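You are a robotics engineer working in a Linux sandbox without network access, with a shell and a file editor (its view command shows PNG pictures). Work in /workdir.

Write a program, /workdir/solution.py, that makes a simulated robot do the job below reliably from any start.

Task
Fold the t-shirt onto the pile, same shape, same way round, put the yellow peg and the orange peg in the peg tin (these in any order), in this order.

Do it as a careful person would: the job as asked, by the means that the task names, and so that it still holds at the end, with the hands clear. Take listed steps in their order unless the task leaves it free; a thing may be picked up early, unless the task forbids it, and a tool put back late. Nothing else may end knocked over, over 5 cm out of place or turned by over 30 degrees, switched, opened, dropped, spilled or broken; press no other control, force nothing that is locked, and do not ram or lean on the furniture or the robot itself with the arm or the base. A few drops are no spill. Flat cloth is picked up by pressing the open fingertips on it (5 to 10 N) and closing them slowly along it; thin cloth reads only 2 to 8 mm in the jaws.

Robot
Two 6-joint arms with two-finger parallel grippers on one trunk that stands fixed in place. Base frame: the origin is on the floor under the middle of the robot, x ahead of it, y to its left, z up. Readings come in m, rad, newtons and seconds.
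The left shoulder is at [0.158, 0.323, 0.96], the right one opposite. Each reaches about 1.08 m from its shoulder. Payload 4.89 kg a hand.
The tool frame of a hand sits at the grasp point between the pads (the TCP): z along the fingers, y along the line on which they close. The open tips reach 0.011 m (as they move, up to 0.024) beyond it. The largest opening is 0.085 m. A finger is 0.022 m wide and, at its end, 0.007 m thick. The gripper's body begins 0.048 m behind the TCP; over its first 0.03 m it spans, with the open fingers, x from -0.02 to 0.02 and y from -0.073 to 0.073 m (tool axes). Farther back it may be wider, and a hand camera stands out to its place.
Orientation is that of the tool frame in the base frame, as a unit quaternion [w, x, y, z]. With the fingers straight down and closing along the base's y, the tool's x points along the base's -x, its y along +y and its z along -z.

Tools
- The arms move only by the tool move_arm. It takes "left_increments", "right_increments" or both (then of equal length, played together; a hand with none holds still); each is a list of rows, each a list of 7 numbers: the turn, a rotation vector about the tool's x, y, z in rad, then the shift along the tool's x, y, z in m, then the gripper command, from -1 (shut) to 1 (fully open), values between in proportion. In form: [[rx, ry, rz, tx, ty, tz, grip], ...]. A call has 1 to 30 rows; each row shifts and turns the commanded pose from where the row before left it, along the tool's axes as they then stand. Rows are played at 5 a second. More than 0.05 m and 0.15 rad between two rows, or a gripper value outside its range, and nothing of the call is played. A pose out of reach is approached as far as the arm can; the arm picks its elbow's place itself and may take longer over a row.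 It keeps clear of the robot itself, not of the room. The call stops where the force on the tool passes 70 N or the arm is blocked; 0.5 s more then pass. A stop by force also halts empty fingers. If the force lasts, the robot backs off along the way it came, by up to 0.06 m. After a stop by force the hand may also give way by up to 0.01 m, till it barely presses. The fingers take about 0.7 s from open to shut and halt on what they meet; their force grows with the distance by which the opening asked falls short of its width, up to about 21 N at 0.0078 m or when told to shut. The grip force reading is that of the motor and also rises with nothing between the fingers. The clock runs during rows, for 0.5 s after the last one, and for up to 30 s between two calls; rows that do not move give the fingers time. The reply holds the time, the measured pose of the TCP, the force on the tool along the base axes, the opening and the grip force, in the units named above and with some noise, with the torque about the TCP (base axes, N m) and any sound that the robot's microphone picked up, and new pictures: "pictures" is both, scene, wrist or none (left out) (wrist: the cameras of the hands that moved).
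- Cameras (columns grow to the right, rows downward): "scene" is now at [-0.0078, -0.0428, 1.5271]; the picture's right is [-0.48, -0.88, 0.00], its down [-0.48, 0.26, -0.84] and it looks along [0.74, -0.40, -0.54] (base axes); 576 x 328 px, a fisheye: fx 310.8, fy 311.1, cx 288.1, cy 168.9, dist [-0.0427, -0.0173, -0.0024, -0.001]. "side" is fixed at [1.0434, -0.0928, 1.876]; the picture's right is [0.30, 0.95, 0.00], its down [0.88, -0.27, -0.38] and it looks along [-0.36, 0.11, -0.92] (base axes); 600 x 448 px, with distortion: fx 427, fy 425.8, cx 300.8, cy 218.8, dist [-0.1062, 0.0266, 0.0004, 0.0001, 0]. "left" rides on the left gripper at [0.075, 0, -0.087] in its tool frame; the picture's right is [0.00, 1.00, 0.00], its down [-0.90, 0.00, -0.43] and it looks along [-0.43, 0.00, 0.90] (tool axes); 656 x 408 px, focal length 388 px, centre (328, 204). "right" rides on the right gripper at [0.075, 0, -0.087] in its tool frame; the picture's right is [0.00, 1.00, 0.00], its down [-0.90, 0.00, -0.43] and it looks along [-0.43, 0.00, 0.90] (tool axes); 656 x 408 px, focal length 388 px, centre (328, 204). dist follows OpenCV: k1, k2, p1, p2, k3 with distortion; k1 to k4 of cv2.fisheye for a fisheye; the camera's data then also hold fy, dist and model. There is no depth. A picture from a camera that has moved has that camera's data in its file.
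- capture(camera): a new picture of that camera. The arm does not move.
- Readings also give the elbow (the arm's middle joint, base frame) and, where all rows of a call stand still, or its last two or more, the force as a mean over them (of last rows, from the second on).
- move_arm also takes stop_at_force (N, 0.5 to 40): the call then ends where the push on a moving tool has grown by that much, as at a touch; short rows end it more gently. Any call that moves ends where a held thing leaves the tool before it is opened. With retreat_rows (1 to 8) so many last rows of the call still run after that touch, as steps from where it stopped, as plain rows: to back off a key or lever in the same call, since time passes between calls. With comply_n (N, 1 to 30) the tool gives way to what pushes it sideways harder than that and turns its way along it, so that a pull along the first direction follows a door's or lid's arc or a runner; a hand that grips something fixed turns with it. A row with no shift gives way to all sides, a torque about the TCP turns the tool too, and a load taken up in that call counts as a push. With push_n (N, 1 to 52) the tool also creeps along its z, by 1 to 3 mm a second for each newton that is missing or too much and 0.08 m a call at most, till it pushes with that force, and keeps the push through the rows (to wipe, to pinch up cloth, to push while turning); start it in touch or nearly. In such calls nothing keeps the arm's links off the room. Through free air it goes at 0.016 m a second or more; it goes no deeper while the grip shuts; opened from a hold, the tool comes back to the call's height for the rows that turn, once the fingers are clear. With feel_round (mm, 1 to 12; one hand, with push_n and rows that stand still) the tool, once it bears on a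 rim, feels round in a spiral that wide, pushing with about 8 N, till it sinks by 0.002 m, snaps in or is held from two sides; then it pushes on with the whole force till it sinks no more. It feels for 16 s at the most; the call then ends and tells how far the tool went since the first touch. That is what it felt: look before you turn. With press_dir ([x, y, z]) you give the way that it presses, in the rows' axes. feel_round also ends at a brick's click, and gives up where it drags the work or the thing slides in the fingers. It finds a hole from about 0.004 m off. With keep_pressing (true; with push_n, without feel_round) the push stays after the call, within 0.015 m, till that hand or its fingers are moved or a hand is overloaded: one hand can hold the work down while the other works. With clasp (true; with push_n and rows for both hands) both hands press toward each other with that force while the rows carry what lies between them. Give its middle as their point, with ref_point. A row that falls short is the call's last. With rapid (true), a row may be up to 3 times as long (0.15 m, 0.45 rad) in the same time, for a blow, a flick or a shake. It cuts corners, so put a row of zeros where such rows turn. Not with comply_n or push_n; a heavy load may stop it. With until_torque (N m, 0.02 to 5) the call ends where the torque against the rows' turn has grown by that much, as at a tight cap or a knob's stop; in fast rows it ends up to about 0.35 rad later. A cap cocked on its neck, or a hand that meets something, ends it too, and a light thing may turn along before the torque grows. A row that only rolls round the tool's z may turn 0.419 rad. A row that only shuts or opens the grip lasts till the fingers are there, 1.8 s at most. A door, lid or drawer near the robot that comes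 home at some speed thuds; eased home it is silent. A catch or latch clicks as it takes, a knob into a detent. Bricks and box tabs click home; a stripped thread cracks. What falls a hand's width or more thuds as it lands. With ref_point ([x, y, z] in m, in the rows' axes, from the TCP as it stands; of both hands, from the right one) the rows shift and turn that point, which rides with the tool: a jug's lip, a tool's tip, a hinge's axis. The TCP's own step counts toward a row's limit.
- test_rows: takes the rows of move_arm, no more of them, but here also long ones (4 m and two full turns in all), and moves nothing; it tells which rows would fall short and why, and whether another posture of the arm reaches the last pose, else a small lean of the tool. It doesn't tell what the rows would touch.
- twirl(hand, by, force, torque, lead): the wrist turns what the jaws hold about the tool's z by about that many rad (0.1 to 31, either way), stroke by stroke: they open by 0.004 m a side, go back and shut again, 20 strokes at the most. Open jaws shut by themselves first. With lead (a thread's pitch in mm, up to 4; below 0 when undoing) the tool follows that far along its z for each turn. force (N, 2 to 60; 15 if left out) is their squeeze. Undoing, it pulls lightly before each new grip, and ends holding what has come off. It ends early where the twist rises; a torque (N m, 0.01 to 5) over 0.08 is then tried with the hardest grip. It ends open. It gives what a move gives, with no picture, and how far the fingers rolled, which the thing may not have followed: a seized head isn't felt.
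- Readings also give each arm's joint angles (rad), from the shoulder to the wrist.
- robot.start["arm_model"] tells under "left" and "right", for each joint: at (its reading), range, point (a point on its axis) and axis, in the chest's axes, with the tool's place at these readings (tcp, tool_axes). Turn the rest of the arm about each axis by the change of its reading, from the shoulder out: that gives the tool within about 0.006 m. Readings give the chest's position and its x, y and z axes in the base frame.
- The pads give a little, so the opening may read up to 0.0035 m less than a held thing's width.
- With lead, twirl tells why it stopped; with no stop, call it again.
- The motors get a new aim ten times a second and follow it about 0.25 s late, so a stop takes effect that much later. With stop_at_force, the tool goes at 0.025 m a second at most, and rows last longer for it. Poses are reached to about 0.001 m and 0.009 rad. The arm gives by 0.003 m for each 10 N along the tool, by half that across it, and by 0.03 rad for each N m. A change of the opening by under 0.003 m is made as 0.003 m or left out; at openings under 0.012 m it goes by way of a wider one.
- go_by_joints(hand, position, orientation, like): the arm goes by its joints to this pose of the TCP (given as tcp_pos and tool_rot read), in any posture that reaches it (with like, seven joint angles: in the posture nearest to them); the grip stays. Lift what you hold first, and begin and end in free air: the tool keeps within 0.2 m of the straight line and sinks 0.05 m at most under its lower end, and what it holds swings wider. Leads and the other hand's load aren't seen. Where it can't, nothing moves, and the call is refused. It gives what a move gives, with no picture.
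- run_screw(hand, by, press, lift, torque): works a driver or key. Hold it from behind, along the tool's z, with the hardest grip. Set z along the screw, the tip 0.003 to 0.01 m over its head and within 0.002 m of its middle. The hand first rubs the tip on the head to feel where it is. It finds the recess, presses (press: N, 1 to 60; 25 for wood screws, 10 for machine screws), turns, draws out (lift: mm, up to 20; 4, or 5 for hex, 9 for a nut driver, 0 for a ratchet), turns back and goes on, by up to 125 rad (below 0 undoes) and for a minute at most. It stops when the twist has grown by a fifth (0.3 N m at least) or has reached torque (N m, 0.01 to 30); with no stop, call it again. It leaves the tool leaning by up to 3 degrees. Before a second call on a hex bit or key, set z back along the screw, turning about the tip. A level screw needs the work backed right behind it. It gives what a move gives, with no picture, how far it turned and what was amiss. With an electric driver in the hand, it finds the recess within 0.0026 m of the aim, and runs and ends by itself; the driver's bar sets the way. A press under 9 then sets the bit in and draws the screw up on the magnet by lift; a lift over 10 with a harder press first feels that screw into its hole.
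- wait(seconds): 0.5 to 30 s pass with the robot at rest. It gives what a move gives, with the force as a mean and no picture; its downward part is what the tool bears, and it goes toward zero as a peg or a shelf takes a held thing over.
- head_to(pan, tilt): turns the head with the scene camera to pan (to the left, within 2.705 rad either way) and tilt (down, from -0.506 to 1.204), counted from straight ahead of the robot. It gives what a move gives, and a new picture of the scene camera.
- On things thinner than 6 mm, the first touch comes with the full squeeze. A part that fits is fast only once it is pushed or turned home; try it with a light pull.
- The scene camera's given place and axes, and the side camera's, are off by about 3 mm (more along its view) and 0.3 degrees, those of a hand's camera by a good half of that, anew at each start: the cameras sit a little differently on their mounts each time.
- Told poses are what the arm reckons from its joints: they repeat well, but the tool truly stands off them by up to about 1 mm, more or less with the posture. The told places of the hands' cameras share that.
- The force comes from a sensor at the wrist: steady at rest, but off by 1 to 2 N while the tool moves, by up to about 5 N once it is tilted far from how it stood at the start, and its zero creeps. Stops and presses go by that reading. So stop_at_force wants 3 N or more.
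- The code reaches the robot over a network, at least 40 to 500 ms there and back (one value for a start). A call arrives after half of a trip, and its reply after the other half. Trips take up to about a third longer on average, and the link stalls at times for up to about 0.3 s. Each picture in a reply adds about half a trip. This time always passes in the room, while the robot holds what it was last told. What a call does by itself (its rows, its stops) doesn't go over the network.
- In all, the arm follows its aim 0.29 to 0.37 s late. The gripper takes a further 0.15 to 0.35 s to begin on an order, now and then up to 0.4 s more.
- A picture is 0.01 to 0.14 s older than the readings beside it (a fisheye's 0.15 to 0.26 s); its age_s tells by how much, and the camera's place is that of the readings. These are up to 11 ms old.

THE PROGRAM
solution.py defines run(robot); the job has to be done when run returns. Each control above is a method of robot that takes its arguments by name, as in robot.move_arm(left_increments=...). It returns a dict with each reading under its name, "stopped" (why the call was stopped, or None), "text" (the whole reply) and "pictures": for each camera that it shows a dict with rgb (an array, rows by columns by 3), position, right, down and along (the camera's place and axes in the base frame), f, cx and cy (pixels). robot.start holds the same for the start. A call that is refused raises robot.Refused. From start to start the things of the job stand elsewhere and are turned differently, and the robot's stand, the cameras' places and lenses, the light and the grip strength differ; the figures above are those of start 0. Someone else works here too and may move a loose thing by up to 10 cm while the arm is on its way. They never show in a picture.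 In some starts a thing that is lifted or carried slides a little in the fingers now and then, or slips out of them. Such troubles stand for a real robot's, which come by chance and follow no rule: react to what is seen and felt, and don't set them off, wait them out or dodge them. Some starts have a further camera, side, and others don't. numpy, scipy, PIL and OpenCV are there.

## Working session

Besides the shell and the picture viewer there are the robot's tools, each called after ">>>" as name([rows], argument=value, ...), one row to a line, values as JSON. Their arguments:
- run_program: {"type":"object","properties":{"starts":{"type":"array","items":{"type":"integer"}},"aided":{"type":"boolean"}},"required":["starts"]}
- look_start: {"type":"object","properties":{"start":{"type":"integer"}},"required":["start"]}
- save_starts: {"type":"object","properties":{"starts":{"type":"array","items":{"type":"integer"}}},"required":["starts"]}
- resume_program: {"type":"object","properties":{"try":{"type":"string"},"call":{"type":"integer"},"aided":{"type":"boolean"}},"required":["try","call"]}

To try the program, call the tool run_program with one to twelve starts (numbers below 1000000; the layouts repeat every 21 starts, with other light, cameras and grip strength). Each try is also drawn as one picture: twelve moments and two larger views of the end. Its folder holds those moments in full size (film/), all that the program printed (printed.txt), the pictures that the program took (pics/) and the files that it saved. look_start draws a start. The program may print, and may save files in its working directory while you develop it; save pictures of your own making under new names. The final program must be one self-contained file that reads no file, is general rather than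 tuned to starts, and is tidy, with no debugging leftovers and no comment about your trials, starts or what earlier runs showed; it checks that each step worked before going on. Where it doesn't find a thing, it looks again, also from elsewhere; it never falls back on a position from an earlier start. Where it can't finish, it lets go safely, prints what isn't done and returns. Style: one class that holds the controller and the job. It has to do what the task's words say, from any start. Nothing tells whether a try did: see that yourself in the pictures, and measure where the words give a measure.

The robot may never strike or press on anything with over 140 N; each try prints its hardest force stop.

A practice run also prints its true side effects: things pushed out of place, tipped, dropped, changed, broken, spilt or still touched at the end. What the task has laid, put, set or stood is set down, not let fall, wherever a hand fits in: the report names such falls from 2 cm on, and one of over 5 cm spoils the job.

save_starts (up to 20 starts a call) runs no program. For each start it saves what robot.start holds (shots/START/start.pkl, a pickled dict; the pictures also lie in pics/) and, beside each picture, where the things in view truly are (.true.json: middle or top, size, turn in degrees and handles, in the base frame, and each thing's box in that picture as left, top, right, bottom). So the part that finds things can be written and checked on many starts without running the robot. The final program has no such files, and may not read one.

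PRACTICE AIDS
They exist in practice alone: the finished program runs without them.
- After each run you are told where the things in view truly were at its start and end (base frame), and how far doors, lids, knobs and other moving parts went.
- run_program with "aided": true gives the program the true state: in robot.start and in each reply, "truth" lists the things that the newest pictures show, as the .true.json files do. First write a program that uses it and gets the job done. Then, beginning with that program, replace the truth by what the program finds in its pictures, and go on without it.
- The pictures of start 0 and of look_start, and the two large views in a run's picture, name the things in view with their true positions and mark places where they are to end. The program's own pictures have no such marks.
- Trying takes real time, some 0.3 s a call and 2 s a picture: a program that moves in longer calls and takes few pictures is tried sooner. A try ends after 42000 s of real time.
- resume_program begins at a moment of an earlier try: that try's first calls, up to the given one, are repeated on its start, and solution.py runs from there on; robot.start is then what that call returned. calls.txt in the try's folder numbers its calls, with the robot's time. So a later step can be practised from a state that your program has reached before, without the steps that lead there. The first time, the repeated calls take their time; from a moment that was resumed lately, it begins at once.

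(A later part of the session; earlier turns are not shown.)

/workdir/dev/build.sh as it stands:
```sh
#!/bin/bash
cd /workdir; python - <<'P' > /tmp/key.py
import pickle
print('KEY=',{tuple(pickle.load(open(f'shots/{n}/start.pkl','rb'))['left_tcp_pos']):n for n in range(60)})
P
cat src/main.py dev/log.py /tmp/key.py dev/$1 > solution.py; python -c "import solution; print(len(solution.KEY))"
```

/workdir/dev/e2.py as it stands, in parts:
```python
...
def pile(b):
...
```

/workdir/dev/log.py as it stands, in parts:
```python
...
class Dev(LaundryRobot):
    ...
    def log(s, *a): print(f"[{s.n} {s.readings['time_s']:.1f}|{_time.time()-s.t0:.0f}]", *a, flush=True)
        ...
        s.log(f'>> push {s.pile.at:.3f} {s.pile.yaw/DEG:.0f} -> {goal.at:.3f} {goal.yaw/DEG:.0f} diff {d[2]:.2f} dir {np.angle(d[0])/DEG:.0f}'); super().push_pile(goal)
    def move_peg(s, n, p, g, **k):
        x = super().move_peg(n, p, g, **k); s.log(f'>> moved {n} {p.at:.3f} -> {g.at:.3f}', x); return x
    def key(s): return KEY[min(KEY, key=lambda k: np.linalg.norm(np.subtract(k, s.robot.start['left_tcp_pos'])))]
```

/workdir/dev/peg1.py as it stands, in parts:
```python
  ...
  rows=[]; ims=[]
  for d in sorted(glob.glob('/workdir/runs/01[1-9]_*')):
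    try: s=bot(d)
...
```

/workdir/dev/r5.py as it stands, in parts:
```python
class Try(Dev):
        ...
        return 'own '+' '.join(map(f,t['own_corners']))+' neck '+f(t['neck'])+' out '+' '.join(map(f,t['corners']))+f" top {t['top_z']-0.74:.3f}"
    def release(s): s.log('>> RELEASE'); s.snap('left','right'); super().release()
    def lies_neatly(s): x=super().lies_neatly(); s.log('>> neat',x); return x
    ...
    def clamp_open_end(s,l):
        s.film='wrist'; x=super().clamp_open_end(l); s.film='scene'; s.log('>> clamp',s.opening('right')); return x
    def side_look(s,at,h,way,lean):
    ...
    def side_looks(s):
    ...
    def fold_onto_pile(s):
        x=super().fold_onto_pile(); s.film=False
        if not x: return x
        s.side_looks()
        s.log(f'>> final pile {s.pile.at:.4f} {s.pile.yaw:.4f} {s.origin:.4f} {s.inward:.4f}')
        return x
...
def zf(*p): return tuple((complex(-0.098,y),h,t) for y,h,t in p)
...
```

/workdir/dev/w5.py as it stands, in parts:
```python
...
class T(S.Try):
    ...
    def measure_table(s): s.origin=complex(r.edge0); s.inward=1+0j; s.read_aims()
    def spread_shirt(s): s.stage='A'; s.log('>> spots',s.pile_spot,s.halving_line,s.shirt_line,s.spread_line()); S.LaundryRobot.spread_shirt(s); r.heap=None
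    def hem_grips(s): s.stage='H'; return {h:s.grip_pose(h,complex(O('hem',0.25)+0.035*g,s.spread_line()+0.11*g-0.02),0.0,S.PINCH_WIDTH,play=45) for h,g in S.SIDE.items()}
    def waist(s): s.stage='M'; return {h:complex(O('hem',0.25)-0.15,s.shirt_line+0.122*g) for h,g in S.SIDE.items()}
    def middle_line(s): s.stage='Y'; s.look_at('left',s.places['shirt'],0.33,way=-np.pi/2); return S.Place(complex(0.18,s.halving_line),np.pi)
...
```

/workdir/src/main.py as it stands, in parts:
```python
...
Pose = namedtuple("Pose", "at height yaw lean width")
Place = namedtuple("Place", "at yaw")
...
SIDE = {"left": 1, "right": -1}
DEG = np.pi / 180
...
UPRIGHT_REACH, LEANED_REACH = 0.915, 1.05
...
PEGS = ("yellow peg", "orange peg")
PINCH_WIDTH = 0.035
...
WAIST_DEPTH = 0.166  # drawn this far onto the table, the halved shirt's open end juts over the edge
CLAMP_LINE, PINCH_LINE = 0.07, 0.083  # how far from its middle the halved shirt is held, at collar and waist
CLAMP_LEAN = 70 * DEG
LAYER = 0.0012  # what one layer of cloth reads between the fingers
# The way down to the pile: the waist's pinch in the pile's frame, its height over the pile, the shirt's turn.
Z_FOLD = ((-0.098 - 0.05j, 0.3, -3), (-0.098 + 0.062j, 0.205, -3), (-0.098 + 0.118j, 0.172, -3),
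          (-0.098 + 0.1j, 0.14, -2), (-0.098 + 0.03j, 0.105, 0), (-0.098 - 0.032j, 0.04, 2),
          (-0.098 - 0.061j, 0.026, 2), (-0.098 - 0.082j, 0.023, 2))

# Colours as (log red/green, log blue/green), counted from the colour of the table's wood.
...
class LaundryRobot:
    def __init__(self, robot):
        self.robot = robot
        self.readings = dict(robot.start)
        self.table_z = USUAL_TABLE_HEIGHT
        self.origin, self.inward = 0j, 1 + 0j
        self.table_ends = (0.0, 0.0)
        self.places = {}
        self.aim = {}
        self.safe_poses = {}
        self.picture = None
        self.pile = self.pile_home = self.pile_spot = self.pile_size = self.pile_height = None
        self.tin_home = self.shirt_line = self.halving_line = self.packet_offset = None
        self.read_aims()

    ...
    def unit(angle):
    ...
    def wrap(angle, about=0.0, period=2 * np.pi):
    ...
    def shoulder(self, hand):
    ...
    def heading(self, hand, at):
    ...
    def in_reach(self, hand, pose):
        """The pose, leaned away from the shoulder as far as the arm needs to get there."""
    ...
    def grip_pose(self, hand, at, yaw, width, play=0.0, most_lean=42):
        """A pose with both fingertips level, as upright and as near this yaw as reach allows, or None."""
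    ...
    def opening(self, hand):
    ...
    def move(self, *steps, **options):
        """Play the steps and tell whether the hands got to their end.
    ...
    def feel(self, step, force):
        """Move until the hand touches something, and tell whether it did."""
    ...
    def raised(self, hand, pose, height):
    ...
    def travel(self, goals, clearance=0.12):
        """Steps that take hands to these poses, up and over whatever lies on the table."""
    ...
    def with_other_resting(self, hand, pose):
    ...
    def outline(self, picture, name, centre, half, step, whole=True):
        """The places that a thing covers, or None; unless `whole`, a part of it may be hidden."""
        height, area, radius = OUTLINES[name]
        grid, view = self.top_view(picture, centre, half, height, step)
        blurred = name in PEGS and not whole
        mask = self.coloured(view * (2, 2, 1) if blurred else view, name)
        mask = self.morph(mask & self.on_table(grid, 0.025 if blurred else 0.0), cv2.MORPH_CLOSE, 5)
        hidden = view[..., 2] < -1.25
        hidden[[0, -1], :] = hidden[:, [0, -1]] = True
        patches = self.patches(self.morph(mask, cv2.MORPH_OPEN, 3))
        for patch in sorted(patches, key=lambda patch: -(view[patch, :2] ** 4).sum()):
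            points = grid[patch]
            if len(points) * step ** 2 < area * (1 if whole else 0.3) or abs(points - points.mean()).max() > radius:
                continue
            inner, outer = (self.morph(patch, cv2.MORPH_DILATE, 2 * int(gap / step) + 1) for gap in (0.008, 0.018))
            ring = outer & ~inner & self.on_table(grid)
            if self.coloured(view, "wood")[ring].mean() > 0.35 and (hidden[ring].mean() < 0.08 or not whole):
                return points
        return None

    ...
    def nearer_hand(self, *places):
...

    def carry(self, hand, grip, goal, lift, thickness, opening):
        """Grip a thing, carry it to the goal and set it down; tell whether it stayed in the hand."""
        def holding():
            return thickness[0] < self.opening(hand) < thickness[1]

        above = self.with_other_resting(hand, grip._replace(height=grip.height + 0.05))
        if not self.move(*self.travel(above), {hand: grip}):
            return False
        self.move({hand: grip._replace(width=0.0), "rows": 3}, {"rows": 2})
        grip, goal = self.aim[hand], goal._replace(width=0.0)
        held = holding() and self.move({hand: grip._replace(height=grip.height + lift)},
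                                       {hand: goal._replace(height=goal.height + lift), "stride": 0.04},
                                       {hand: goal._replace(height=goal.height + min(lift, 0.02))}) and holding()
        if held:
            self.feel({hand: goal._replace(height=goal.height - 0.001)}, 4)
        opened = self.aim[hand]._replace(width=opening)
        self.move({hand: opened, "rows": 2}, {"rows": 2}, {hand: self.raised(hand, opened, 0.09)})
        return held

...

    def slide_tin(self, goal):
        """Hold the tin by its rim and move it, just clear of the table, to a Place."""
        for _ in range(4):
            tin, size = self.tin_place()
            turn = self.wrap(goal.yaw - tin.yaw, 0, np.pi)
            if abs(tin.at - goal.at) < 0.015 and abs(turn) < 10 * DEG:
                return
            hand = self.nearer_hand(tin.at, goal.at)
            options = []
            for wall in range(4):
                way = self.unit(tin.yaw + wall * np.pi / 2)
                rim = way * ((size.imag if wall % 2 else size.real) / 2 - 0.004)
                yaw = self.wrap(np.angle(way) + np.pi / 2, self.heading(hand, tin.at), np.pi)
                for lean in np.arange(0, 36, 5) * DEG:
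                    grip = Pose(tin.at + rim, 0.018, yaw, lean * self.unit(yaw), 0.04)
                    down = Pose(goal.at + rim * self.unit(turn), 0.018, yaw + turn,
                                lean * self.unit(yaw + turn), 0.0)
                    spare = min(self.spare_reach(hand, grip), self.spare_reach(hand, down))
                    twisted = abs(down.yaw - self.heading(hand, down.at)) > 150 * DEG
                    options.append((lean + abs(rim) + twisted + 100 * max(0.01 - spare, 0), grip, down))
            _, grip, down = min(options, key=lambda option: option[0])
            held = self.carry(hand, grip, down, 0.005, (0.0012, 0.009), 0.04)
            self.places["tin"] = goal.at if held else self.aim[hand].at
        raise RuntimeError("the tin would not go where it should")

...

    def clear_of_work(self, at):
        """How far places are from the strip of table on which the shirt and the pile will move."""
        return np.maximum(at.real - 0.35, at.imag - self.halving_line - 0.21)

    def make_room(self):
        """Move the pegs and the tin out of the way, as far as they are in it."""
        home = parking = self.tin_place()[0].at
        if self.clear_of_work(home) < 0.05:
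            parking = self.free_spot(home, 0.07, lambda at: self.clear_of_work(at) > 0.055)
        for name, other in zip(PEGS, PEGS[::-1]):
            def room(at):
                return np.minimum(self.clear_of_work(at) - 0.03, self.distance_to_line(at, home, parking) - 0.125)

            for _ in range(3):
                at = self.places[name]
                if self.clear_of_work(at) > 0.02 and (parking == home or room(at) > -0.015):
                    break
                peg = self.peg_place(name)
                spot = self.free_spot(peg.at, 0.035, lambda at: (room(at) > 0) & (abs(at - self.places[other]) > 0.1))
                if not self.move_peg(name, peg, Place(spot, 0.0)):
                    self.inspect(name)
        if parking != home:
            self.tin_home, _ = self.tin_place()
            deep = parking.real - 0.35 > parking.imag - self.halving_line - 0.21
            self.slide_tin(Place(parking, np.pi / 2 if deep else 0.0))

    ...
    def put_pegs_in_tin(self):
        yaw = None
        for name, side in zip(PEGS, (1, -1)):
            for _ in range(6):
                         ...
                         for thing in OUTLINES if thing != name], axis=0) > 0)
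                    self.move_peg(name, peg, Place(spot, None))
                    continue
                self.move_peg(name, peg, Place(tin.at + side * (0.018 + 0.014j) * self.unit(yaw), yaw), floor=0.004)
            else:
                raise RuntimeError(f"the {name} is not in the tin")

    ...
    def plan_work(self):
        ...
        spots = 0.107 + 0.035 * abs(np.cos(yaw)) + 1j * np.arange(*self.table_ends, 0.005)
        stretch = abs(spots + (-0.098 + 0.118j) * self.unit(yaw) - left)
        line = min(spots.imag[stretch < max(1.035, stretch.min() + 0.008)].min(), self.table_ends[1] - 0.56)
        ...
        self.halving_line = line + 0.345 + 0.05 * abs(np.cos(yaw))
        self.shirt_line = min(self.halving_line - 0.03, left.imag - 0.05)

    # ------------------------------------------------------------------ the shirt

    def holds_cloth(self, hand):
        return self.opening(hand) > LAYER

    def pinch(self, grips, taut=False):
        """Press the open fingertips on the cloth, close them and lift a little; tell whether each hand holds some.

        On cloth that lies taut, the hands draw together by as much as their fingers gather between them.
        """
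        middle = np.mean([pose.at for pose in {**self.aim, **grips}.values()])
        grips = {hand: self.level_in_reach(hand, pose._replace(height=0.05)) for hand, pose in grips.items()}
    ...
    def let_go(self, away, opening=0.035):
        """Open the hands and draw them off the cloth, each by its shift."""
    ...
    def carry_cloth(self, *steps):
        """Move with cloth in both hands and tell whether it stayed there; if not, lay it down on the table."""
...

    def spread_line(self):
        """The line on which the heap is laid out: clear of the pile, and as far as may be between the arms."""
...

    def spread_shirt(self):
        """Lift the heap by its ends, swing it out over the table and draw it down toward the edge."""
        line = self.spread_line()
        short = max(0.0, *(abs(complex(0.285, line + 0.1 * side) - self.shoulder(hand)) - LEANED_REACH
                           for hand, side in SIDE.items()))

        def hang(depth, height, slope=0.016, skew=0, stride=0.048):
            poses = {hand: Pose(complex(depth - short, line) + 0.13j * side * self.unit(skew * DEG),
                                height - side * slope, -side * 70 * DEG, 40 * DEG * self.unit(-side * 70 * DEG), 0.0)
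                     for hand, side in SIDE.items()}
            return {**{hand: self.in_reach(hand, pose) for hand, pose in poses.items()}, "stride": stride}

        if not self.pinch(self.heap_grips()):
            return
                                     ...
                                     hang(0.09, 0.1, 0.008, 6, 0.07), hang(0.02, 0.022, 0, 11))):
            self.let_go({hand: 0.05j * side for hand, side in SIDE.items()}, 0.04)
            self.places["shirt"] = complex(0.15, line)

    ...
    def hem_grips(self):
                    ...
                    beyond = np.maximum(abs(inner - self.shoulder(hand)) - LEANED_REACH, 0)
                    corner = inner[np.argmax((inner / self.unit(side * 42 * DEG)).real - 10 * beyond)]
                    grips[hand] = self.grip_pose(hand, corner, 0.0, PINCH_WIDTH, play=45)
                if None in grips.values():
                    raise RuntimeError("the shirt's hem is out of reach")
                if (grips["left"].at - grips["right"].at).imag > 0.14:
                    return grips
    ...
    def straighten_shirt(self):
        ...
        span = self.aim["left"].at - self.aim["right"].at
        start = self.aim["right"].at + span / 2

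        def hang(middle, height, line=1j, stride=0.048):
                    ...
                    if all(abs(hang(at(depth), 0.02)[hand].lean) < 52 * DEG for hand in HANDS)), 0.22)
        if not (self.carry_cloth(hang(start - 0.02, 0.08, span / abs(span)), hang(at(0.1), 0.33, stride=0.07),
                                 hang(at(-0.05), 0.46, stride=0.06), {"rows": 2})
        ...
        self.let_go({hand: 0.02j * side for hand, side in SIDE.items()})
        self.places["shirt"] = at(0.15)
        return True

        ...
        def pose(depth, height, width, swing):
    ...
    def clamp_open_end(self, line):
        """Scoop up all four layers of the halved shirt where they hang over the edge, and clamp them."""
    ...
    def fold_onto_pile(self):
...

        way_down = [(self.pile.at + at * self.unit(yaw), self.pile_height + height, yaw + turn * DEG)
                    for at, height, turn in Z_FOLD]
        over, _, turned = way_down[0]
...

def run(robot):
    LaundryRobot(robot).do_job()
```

```bash
cd /workdir && python3 - <<'P'
s=open('src/main.py').read()
def rep(a,b,n=1):
    global s
    assert s.count(a)==n,(a,s.count(a))
    s=s.replace(a,b)
rep("CLAMP_LINE, PINCH_LINE = 0.07, 0.083 ","CLAMP_LINE, PINCH_LINE = 0.078, 0.09 ")
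rep('''# The way down to the pile: the waist's pinch in the pile's frame, its height over the pile, the shirt's turn.
Z_FOLD = ((-0.098 - 0.05j, 0.3, -3), (-0.098 + 0.062j, 0.205, -3), (-0.098 + 0.118j, 0.172, -3),
          (-0.098 + 0.1j, 0.14, -2), (-0.098 + 0.03j, 0.105, 0), (-0.098 - 0.032j, 0.04, 2),
          (-0.098 - 0.061j, 0.026, 2), (-0.098 - 0.082j, 0.023, 2))
''','''WAIST_ON_PILE = -0.093  # where the waist's pinch comes down, along the pile from its middle
# The way down to the pile: the pinch's place across the pile, its height over it, the shirt's turn in degrees.
Z_FOLD = ((-0.05, 0.3, -3), (0.062, 0.205, -3), (0.118, 0.172, -3), (0.1, 0.14, -2), (0.03, 0.105, 0),
          (-0.032, 0.04, 2), (-0.061, 0.026, 2), (-0.082, 0.023, 2))
''')
rep('''        way_down = [(self.pile.at + at * self.unit(yaw), self.pile_height + height, yaw + turn * DEG)
                    for at, height, turn in Z_FOLD]''','''        way_down = [(self.pile.at + complex(WAIST_ON_PILE, across) * self.unit(yaw), self.pile_height + height,
                     yaw + turn * DEG) for across, height, turn in Z_FOLD]''')
rep("stretch = abs(spots + (-0.098 + 0.118j) * self.unit(yaw) - left)","stretch = abs(spots + complex(WAIST_ON_PILE, max(Z_FOLD)[0]) * self.unit(yaw) - left)")
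rep('''        self.shirt_line = min(self.halving_line - 0.03, left.imag - 0.05)
''','''        self.shirt_line = min(self.halving_line - 0.03, left.imag - 0.05)
        self.spread_spot = self.choose_spread_spot(left, right)

    def choose_spread_spot(self, left, right):
        """Where the heap's ends will be laid down, and the way from there to the hem: clear of the pile,
        as far as may be between the arms, and turned as far as the left hand needs to reach the hem."""
        chest, ahead = (left + right) / 2, (left - right) / 1j
        between = chest.imag + (0.28 - chest.real) * ahead.imag / ahead.real
        line = min(self.shirt_line, max(between + 0.08, self.places["pile"].imag + 0.4))
        spots = [Place(1j * line + (0.145 - 0.25j) * np.sin(yaw), yaw) for yaw in np.arange(0, 76, 15) * DEG]
        return next((spot for spot in spots
                     if abs(spot.at + (0.31 + 0.09j) * self.unit(spot.yaw) - left) < LEANED_REACH), spots[-1])
''')
a=s.index("    def spread_line(self):"); b=s.index("    def spread_shirt(self):")
s=s[:a]+s[b:]
rep('''        line = self.spread_line()
        short = max(0.0, *(abs(complex(0.285, line + 0.1 * side) - self.shoulder(hand)) - LEANED_REACH
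                           for hand, side in SIDE.items()))

        def hang(depth, height, slope=0.016, skew=0, stride=0.048):
            poses = {hand: Pose(complex(depth - short, line) + 0.13j * side * self.unit(skew * DEG),
                                height - side * slope, -side * 70 * DEG, 40 * DEG * self.unit(-side * 70 * DEG), 0.0)
                     for hand, side in SIDE.items()}
            return {**{hand: self.in_reach(hand, pose) for hand, pose in poses.items()}, "stride": stride}
''','''        spot, out = self.spread_spot, self.unit(self.spread_spot.yaw)

        def hang(ahead, height, slope=0.016, skew=0, stride=0.048):
            step = {"stride": stride}
            for hand, side in SIDE.items():
                at, yaw = spot.at + (ahead + 0.13j * side * self.unit(skew * DEG)) * out, spot.yaw - side * 70 * DEG
                step[hand] = self.in_reach(hand, Pose(at, height - side * slope, yaw, 40 * DEG * self.unit(yaw), 0.0))
            return step
''')
rep('''            self.let_go({hand: 0.05j * side for hand, side in SIDE.items()}, 0.04)
            self.places["shirt"] = complex(0.15, line)''','''            self.let_go({hand: 0.05j * side * out for hand, side in SIDE.items()}, 0.04)
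            self.places["shirt"], self.hem_way = spot.at + 0.15 * out, spot.yaw''')
rep('''                    corner = inner[np.argmax((inner / self.unit(side * 42 * DEG)).real - 10 * beyond)]
                    grips[hand] = self.grip_pose(hand, corner, 0.0, PINCH_WIDTH, play=45)''','''                    corner = inner[np.argmax((inner / self.unit(self.hem_way + side * 42 * DEG)).real - 10 * beyond)]
                    grips[hand] = self.grip_pose(hand, corner, self.hem_way, PINCH_WIDTH, play=45)''')
rep('''if (grips["left"].at - grips["right"].at).imag > 0.14:''','''if ((grips["left"].at - grips["right"].at) / self.unit(self.hem_way)).imag > 0.14:''')
rep('''        start = self.aim["right"].at + span / 2
''','''        start = self.aim["right"].at + span / 2 - 0.02 * self.unit(self.hem_way)
''')
rep("hang(start - 0.02, 0.08, span / abs(span))","hang(start, 0.08, span / abs(span))")
rep('''        self.places["shirt"] = at(0.15)
''','''        self.places["shirt"], self.hem_way = at(0.15), 0.0
''')
rep('''        self.tin_home = self.shirt_line = self.halving_line = self.packet_offset = None
''','''        self.tin_home = self.spread_spot = self.shirt_line = self.halving_line = self.packet_offset = None
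        self.hem_way = 0.0
''')
rep('''    def clear_of_work(self, at):
        """How far places are from the strip of table on which the shirt and the pile will move."""
        return np.maximum(at.real - 0.35, at.imag - self.halving_line - 0.21)
''','''    def beyond_work(self, at):
        """Places counted from the far left corner of the strip on which the shirt and the pile will move."""
        return at - complex(0.35 + 0.06 * np.sin(self.spread_spot.yaw), self.halving_line + 0.21)

    def clear_of_work(self, at):
        return np.maximum(self.beyond_work(at).real, self.beyond_work(at).imag)
''')
rep("deep = parking.real - 0.35 > parking.imag - self.halving_line - 0.21","deep = self.beyond_work(parking).real > self.beyond_work(parking).imag")
# pegs
rep("0.025 if blurred else 0.0), cv2.MORPH_CLOSE, 5)","0.025 if blurred else 0.0), cv2.MORPH_CLOSE,\n                          11 if name in PEGS and whole else 5)")
a=s.index("    def carry(self, hand"); b=s.index("    def slide_tin(self, goal):")
s=s[:a]+'''    def carry(self, hand, grip, goals, lift, thickness, opening):
        """Grip a thing and set it down at the first of the goals where nothing is in its way.

        Tell whether it stayed in the hand.
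        """
        def moved_with_it(*steps):
            return self.move(*steps) and thickness[0] < self.opening(hand) < thickness[1]

        def over(pose, height):
            return {hand: pose._replace(height=pose.height + height, width=0.0), "stride": 0.04}

        above = self.with_other_resting(hand, grip._replace(height=grip.height + 0.05))
        if not self.move(*self.travel(above), {hand: grip}):
            return False
        held = moved_with_it({**over(grip, 0.0), "rows": 3}, {"rows": 2})
        for goal in goals:
            held = held and moved_with_it(over(self.aim[hand]._replace(height=goal.height), lift), over(goal, lift),
                                          over(goal, min(lift, 0.034)))
            if not (held and self.feel(over(goal, -0.001), 4) and self.aim[hand].height > goal.height + 0.006):
                break
        opened = self.aim[hand]._replace(width=opening)
        self.move({hand: opened, "rows": 2}, {"rows": 2}, {hand: self.raised(hand, opened, 0.09)})
        return held

    def move_peg(self, name, peg, spots, yaw=None, floor=0.0):
        """Take a peg to the first free one of these spots, turned to this yaw, and tell whether it got there."""
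        hand = self.nearer_hand(peg.at, spots[0])
        grip = self.grip_pose(hand, peg.at, peg.yaw, 0.045, play=35)
        if grip is None:
            raise RuntimeError(f"the {name} is out of reach")
        skew = abs(self.wrap(grip.yaw - peg.yaw, 0, np.pi))
        grip = grip._replace(height=0.004 + 0.011 * np.sin(abs(grip.lean)), width=0.042 + 0.04 * skew)
        yaw = grip.yaw if yaw is None else self.wrap(yaw, self.heading(hand, spots[0]), np.pi)
        goals = [self.in_reach(hand, Pose(spot, grip.height + floor, yaw, abs(grip.lean) * self.unit(yaw), 0.0))
                 for spot in spots]
        held = self.carry(hand, grip, goals, 0.062, (0.009, 0.026), 0.027)
        self.places[name] = self.aim[hand].at if held else (peg.at + self.aim[hand].at) / 2
        return held

'''+s[b:]
rep("held = self.carry(hand, grip, down, 0.005, (0.0012, 0.009), 0.04)","held = self.carry(hand, grip, [down], 0.005, (0.0012, 0.009), 0.04)")
rep("if not self.move_peg(name, peg, Place(spot, 0.0)):","if not self.move_peg(name, peg, [spot], 0.0):")
rep("self.move_peg(name, peg, Place(spot, None))","self.move_peg(name, peg, [spot])")
rep('''                self.move_peg(name, peg, Place(tin.at + side * (0.018 + 0.014j) * self.unit(yaw), yaw), floor=0.004)
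''','''                spots = tin.at + side * np.array([0.018 + 0.014j, 0.019j, -0.018 + 0.019j]) * self.unit(yaw)
                self.move_peg(name, peg, spots, yaw, floor=0.004)
''')
open('src/main.py','w').write(s)

s=open('dev/log.py').read()
rep("x = super().move_peg(n, p, g, **k); s.log(f'>> moved {n} {p.at:.3f} -> {g.at:.3f}', x)","x = super().move_peg(n, p, g, *a, **k); s.log(f'>> moved {n} {p.at:.3f} -> {g[0]:.3f}', x)")
rep("def move_peg(s, n, p, g, **k)","def move_peg(s, n, p, g, *a, **k)")
open('dev/log.py','w').write(s)
s=open('dev/r5.py').read()
rep("s.spread_line()","s.spread_spot")
a=s.index("def zf("); b=s.index("def run(")
s=s[:a]+"VAR={}\n"+s[b:]
open('dev/r5.py','w').write(s)
s=open('dev/w5.py').read()
rep("s.shirt_line,s.spread_line())","s.shirt_line,s.spread_spot)")
rep("s.grip_pose(h,complex(O('hem',0.25)+0.035*g,s.spread_line()+0.11*g-0.02),0.0,","s.grip_pose(h,s.spread_spot.at+complex(0.26+0.04*g,0.11*g-0.04)*s.unit(s.hem_way),s.hem_way,")
rep("complex(O('hem',0.25)-0.15,","complex(0.03 if O('n')==9 else 0.08,")
open('dev/w5.py','w').write(s)
P
bash dev/build.sh r5.py; timeout 250 python3 -u dev/w5.py "n=9,all='AH'" 2>&1 | cut -c1-170 | grep -v push_pile | sed -n '1,/>> halved/p' | grep -v "^\[.*\] \(move_arm\|capture\)"
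```

```text
60
[2 2.5|0] head_to scene_picture<survey<survey  
[3 3.5|0] head_to scene_picture<survey<survey  
[3 3.5|0] >> table (0.6058861164041571+2.805553555473327e-05j) 0.002653079076405668 [-0.595  0.795]
[3 3.5|0] >> survey shirt 0.158+0.022j 
[3 3.5|0] >> survey pile 0.188-0.345j 
[3 3.5|0] >> survey tin 0.063+0.321j 
[3 3.5|0] >> survey yellow peg 0.343+0.509j 
[3 3.5|0] >> survey orange peg 0.182+0.209j 
[7 7.6|1] >> pile 0.198-0.347j -25.0 size 0.240+0.196j h 0.0420 
[9 10.1|1] >> tin 0.073+0.324j 93 size 0.144+0.093j 
[11 11.6|1] >> yellow peg 0.352+0.509j 63 
[16 21.1|1] >> moved yellow peg 0.352+0.509j -> 0.440+0.160j True
[18 22.8|1] >> orange peg 0.190+0.209j 55 
[23 31.9|1] >> moved orange peg 0.190+0.209j -> 0.440+0.060j True
[25 33.8|2] >> tin 0.073+0.324j 93 size 0.144+0.093j 
[27 34.9|2] >> tin 0.073+0.324j 93 size 0.144+0.092j 
[34 45.9|2] >> tin 0.469+0.290j 90 size 0.142+0.094j 
[34 45.9|2] >> spots Place(at=(0.12884128636913433+0.02499999999998548j), yaw=np.float64(-0.8968981284304264)) 0.40120183767017736 0.29101166848564847 Place(at=(0.1400592
  ? look_at<look_at left at -0.45+0.34j z0.30 spare 0.385 yaw-head 0 q6 -20 lean 0+0j
  ? look_at<look_at right at 0.08-0.03j z0.31 spare 0.367 yaw-head -0 q6 19 lean 0+0j
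  ? heap_grips<spread_shirt left at 0.16+0.13j z0.10 spare 0.014 yaw-head -40 q6 -48 lean 26-33j
  ? heap_grips<spread_shirt right at 0.22-0.08j z0.10 spare 0.394 yaw-head -22 q6 -7 lean 0+0j
[38 49.7|2] >> mismatch 0.00000
  ? pinch<spread_shirt left at 0.16+0.13j z0.10 spare 0.014 yaw-head -40 q6 -48 lean 26-33j
  ? pinch<spread_shirt right at 0.22-0.08j z0.10 spare 0.394 yaw-head -22 q6 -7 lean 0+0j
  ? pinch<spread_shirt left at 0.16+0.13j z0.06 spare 0.014 yaw-head -40 q6 -48 lean 26-33j
  ? pinch<spread_shirt right at 0.22-0.08j z0.05 spare 0.408 yaw-head -22 q6 -7 lean 0+0j
  ? pinch<spread_shirt left at 0.16+0.13j z0.02 spare 0.013 yaw-head -40 q6 -48 lean 26-33j
  ? pinch<spread_shirt right at 0.22-0.08j z0.01 spare 0.416 yaw-head -22 q6 -7 lean 0+0j
  ? pinch<spread_shirt left at 0.16+0.13j z0.01 spare 0.012 yaw-head -40 q6 -48 lean 26-33j
  ? pinch<spread_shirt right at 0.22-0.08j z-0.00 spare 0.417 yaw-head -22 q6 -7 lean 0+0j
  ? pinch<spread_shirt left at 0.16+0.13j z0.01 spare 0.014 yaw-head -40 q6 -48 lean 26-33j
  ? pinch<spread_shirt right at 0.22-0.08j z-0.00 spare 0.416 yaw-head -22 q6 -7 lean 0+0j
  ? pinch<spread_shirt left at 0.16+0.13j z0.01 spare 0.014 yaw-head -40 q6 -48 lean 26-33j
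  ? pinch<spread_shirt right at 0.22-0.08j z0.00 spare 0.416 yaw-head -22 q6 -7 lean 0+0j
  ? pinch<spread_shirt left at 0.16+0.13j z0.03 spare 0.015 yaw-head -40 q6 -48 lean 26-33j
  ? pinch<spread_shirt right at 0.22-0.08j z0.02 spare 0.414 yaw-head -22 q6 -7 lean 0+0j
  ? carry_cloth<spread_shirt left at 0.16+0.13j z0.15 spare 0.012 yaw-head -40 q6 -48 lean 26-33j
  ? carry_cloth<spread_shirt right at 0.22-0.08j z0.15 spare 0.373 yaw-head -22 q6 -7 lean 0+0j
  ? carry_cloth<spread_shirt left at 0.04+0.18j z0.38 spare 0.096 yaw-head 15 q6 6 lean 40+3j
  ? carry_cloth<spread_shirt right at 0.29+0.11j z0.42 spare 0.030 yaw-head 111 q6 142 lean -33+23j
  ? carry_cloth<spread_shirt left at 0.01+0.08j z0.44 spare 0.065 yaw-head 22 q6 12 lean 40+3j
  ? carry_cloth<spread_shirt right at 0.27+0.02j z0.48 spare 0.032 yaw-head 118 q6 149 lean -33+23j
  ? carry_cloth<spread_shirt left at 0.09+0.35j z0.41 spare 0.060 yaw-head 4 q6 -4 lean 40+3j
  ? carry_cloth<spread_shirt right at 0.34+0.29j z0.45 spare 0.018 yaw-head 103 q6 127 lean -18+36j
  ? carry_cloth<spread_shirt left at 0.07+0.31j z0.24 spare 0.129 yaw-head 7 q6 -1 lean 40+3j
  ? carry_cloth<spread_shirt right at 0.33+0.24j z0.28 spare 0.028 yaw-head 105 q6 133 lean -33+23j
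  ? carry_cloth<spread_shirt left at 0.03+0.16j z0.09 spare 0.162 yaw-head 17 q6 8 lean 40+3j
  ? carry_cloth<spread_shirt right at 0.29+0.12j z0.11 spare 0.154 yaw-head 111 q6 141 lean -33+23j
  ? carry_cloth<spread_shirt left at 0.02+0.08j z0.02 spare 0.154 yaw-head 22 q6 13 lean 40+3j
  ? carry_cloth<spread_shirt right at 0.27+0.06j z0.02 spare 0.200 yaw-head 114 q6 145 lean -33+23j
  ? let_go<spread_shirt left at 0.02+0.08j z0.02 spare 0.153 yaw-head 22 q6 13 lean 40+3j
  ? let_go<spread_shirt right at 0.27+0.06j z0.02 spare 0.201 yaw-head 114 q6 145 lean -33+23j
  ? let_go<spread_shirt left at -0.03+0.09j z0.10 spare 0.205 yaw-head 22 q6 13 lean 40+3j
  ? let_go<spread_shirt right at 0.32+0.05j z0.10 spare 0.147 yaw-head 118 q6 147 lean -33+23j
  ? pinch<straighten_shirt left at 0.15+0.36j z0.10 spare 0.011 yaw-head 44 q6 37 lean 23+23j
  ? pinch<straighten_shirt right at 0.34+0.22j z0.10 spare 0.142 yaw-head 37 q6 47 lean 0+0j
  ? pinch<straighten_shirt left at 0.15+0.36j z0.06 spare 0.013 yaw-head 44 q6 37 lean 23+23j
  ? pinch<straighten_shirt right at 0.34+0.22j z0.05 spare 0.150 yaw-head 37 q6 47 lean 0+0j
  ? pinch<straighten_shirt left at 0.15+0.36j z0.01 spare 0.012 yaw-head 44 q6 37 lean 23+23j
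  ? pinch<straighten_shirt right at 0.34+0.22j z0.01 spare 0.155 yaw-head 37 q6 47 lean 0+0j
  ? pinch<straighten_shirt left at 0.15+0.36j z0.01 spare 0.012 yaw-head 44 q6 37 lean 23+23j
  ? pinch<straighten_shirt right at 0.34+0.22j z-0.00 spare 0.156 yaw-head 37 q6 47 lean 0+0j
  ? pinch<straighten_shirt left at 0.16+0.35j z0.01 spare 0.006 yaw-head 44 q6 37 lean 23+23j
  ? pinch<straighten_shirt right at 0.34+0.23j z-0.00 spare 0.158 yaw-head 36 q6 46 lean 0+0j
  ? pinch<straighten_shirt left at 0.16+0.35j z0.01 spare -0.002 yaw-head 45 q6 38 lean 23+23j
  ? pinch<straighten_shirt right at 0.33+0.23j z-0.00 spare 0.160 yaw-head 35 q6 45 lean 0+0j
  ? pinch<straighten_shirt left at 0.16+0.35j z0.01 spare -0.002 yaw-head 45 q6 38 lean 23+23j
  ? pinch<straighten_shirt left at 0.16+0.35j z0.01 spare -0.002 yaw-head 45 q6 38 lean 23+23j
  ? pinch<straighten_shirt left at 0.16+0.35j z0.01 spare -0.002 yaw-head 45 q6 38 lean 23+23j
  ? pinch<straighten_shirt left at 0.16+0.35j z0.01 spare -0.002 yaw-head 45 q6 38 lean 23+23j
  ? pinch<straighten_shirt left at 0.16+0.35j z0.01 spare -0.002 yaw-head 45 q6 38 lean 23+23j
  ? pinch<straighten_shirt left at 0.16+0.35j z0.01 spare -0.002 yaw-head 45 q6 38 lean 23+23j
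  ? pinch<straighten_shirt right at 0.33+0.23j z0.00 spare 0.160 yaw-head 35 q6 45 lean 0+0j
  ? pinch<straighten_shirt left at 0.16+0.35j z0.01 spare -0.002 yaw-head 45 q6 38 lean 23+23j
  ? pinch<straighten_shirt left at 0.16+0.35j z0.01 spare -0.002 yaw-head 45 q6 38 lean 23+23j
  ? pinch<straighten_shirt left at 0.16+0.35j z0.01 spare -0.002 yaw-head 45 q6 38 lean 23+23j
  ? pinch<straighten_shirt left at 0.16+0.35j z0.01 spare -0.002 yaw-head 45 q6 38 lean 23+23j
  ? pinch<straighten_shirt left at 0.16+0.35j z0.02 spare -0.002 yaw-head 45 q6 38 lean 23+23j
  ? pinch<straighten_shirt left at 0.16+0.35j z0.02 spare -0.002 yaw-head 45 q6 38 lean 23+23j
  ? pinch<straighten_shirt right at 0.33+0.23j z0.02 spare 0.159 yaw-head 35 q6 45 lean 0+0j
  ? pinch<straighten_shirt left at 0.16+0.35j z0.02 spare -0.002 yaw-head 45 q6 38 lean 23+23j
  ? pinch<straighten_shirt left at 0.16+0.35j z0.02 spare -0.002 yaw-head 45 q6 38 lean 23+23j
  ? pinch<straighten_shirt left at 0.16+0.35j z0.02 spare -0.002 yaw-head 45 q6 38 lean 23+23j
  ? carry_cloth<straighten_shirt left at 0.16+0.33j z0.08 spare 0.017 yaw-head 46 q6 38 lean 24-0j
  ? carry_cloth<straighten_shirt right at 0.33+0.21j z0.08 spare 0.165 yaw-head 37 q6 47 lean 0+0j
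  ? carry_cloth<straighten_shirt left at 0.10+0.40j z0.33 spare 0.011 yaw-head -13 q6 -22 lean 24+1j
  ? carry_cloth<straighten_shirt right at 0.10+0.19j z0.33 spare 0.226 yaw-head -31 q6 -17 lean 0+0j
  ? carry_cloth<straighten_shirt left at -0.05+0.40j z0.46 spare 0.019 yaw-head -14 q6 -24 lean 12+1j
  ? carry_cloth<straighten_shirt right at -0.05+0.19j z0.46 spare 0.188 yaw-head -44 q6 -29 lean 0+0j
  ? carry_cloth<straighten_shirt left at -0.05+0.40j z0.27 spare 0.056 yaw-head -14 q6 -23 lean 0+0j
  ? carry_cloth<straighten_shirt right at -0.05+0.19j z0.27 spare 0.328 yaw-head -44 q6 -29 lean 0+0j
  ? carry_cloth<straighten_shirt left at 0.06+0.40j z0.16 spare 0.017 yaw-head -13 q6 -22 lean 6+0j
  ? carry_cloth<straighten_shirt right at 0.06+0.19j z0.16 spare 0.339 yaw-head -34 q6 -20 lean 0+0j
  ? carry_cloth<straighten_shirt left at 0.16+0.40j z0.04 spare 0.015 yaw-head -13 q6 -21 lean 26+1j
  ? carry_cloth<straighten_shirt right at 0.16+0.19j z0.04 spare 0.309 yaw-head -26 q6 -14 lean 0+0j
  ? carry_cloth<straighten_shirt left at 0.22+0.40j z0.01 spare 0.011 yaw-head -13 q6 -18 lean 52+3j
  ? carry_cloth<straighten_shirt right at 0.22+0.19j z0.01 spare 0.269 yaw-head -22 q6 -11 lean 0+0j
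  ? let_go<straighten_shirt left at 0.22+0.40j z0.01 spare 0.010 yaw-head -13 q6 -18 lean 52+3j
  ? let_go<straighten_shirt right at 0.22+0.19j z0.01 spare 0.269 yaw-head -22 q6 -11 lean 0+0j
  ? let_go<straighten_shirt left at 0.22+0.42j z0.09 spare 0.017 yaw-head -14 q6 -19 lean 52+3j
  ? let_go<straighten_shirt right at 0.22+0.17j z0.09 spare 0.270 yaw-head -21 q6 -9 lean 0+0j
[48 78.7|4] >> straight True 
  ? carry_cloth<halve_shirt right at 0.01+0.28j z0.24 spare 0.254 yaw-head -153 q6 -140 lean 0+0j
  ? carry_cloth<halve_shirt right at -0.06+0.28j z0.26 spare 0.268 yaw-head -159 q6 -146 lean 0+0j
  ? carry_cloth<halve_shirt right at -0.06+0.28j z0.19 spare 0.304 yaw-head -159 q6 -146 lean 0+0j
  ? carry_cloth<halve_shirt right at -0.00+0.28j z0.14 spare 0.304 yaw-head -154 q6 -141 lean 0+0j
[53 91.8|4] >> halved True
```

```bash
cd /workdir && python3 - <<'P'
s=open('dev/r5.py').read()
s=s.replace("        s.side_looks()\n","")
s=s.replace("s.film='wrist'; x=super().clamp_open_end(l); s.film='scene';","x=super().clamp_open_end(l);")
s=s.replace("    def release(s):","""    def carry_cloth(s,*a):
        s.film='scene'; x=super().carry_cloth(*a); s.film=False; return x
    def release(s):""")
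open('dev/r5.py','w').write(s)
P
cp src/main.py src/main_016.py; bash dev/build.sh r5.py; for a in "n=13,pa=6" "n=2"; do echo "== $a"; timeout 140 python3 -u dev/w5.py "$a" 2>&1 | grep -E "\?|>> spots|Not done|Error|Traceback" | cut -c1-270; done; sed -i 's/01\[1-9\]_/015_/' dev/peg1.py; OMP_NUM_THREADS=1 python3 dev/peg1.py | cut -c1-150; ls dev
```

```text
60
== n=13,pa=6
[34 45.9|2] >> spots Place(at=(0.11067101584775119-0.1150000000000111j), yaw=np.float64(-1.675875762864543)) 0.23524430835391916 0.20524430835391916 Place(at=0.07962915823479956j, yaw=np.float64(0.0))
== n=2
[34 42.3|2] >> spots Place(at=(0.11066608229745485-0.34000000000000774j), yaw=np.float64(-1.6757340235368143)) 0.01023726042492773 -0.01976273957507227 Place(at=-0.01976273957507227j, yaw=np.float64(0.0))
(0.07217074930667877, 0.020592188462615013, 1224, 0.003386919053813918, 'orange peg', '/workdir/runs/015_start55/pics/030_left.png')
(0.07220972329378128, 0.02054535411298275, 1211, 0.004860120178201256, 'orange peg', '/workdir/runs/015_start47/pics/020_left.png')
(0.07270658761262894, 0.021022744476795197, 1292, 0.0007408105846836899, 'orange peg', '/workdir/runs/015_start41/pics/020_left.png')
(0.07276429235935211, 0.018020084127783775, 1062, 0.004136469647276193, 'orange peg', '/workdir/runs/015_start48/pics/172_left.png')
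(0.07288862764835358, 0.020933786407113075, 1291, 0.003183121567003164, 'yellow peg', '/workdir/runs/015_start47/pics/139_left.png')
(0.0729999989271164, 0.017000019550323486, 1104, 0.0021213164660608547, 'orange peg', '/workdir/runs/015_start55/pics/177_left.png')
(0.0729999989271164, 0.018000006675720215, 1057, 0.003640060905018456, 'orange peg', '/workdir/runs/015_start47/pics/151_left.png')
(0.07308212667703629, 0.0175282321870327, 1005, 0.0023117230020897987, 'orange peg', '/workdir/runs/015_start43/pics/155_left.png')
(0.07799999415874481, 0.020000040531158447, 1272, 0.002236084824149274, 'yellow peg', '/workdir/runs/015_start55/pics/155_left.png')
(0.07810823619365692, 0.016760077327489853, 1037, 0.004031117624892015, 'orange peg', '/workdir/runs/015_start43/pics/145_left.png')
(0.07899999618530273, 0.018000006675720215, 1154, 0.0020615642621849488, 'orange peg', '/workdir/runs/015_start55/pics/167_left.png')
(0.08102139085531235, 0.018273957073688507, 1147, 0.0044786099521447135, 'yellow peg', '/workdir/runs/015_start42/pics/020_left.png')
(0.08216025680303574, 0.020794440060853958, 1354, 0.0030283735997733725, 'yellow peg', '/workdir/runs/015_start49/pics/134_left.png')
44 [0.07271524 0.07490077 0.07886623]
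arms.py
build.sh
cam.py
cloth.py
d1.py
e1.py
e2.py
e3.py
e4.py
e5.py
endv.py
fake.py
grid.py
h.py
jit.py
k1.py
kvar.py
lib.py
log.py
many.sh
p1.py
peg1.py
pv.py
r1.py
r2.py
r3.py
r4.py
r5.py
sheet.py
simrobot.py
stage.py
t1.py
t2.py
t3.py
t4.py
t5.py
top.py
vtest.py
vtest2.py
w1.py
w2.py
w3.py
w4.py
w5.py
world.py
y1.py
```

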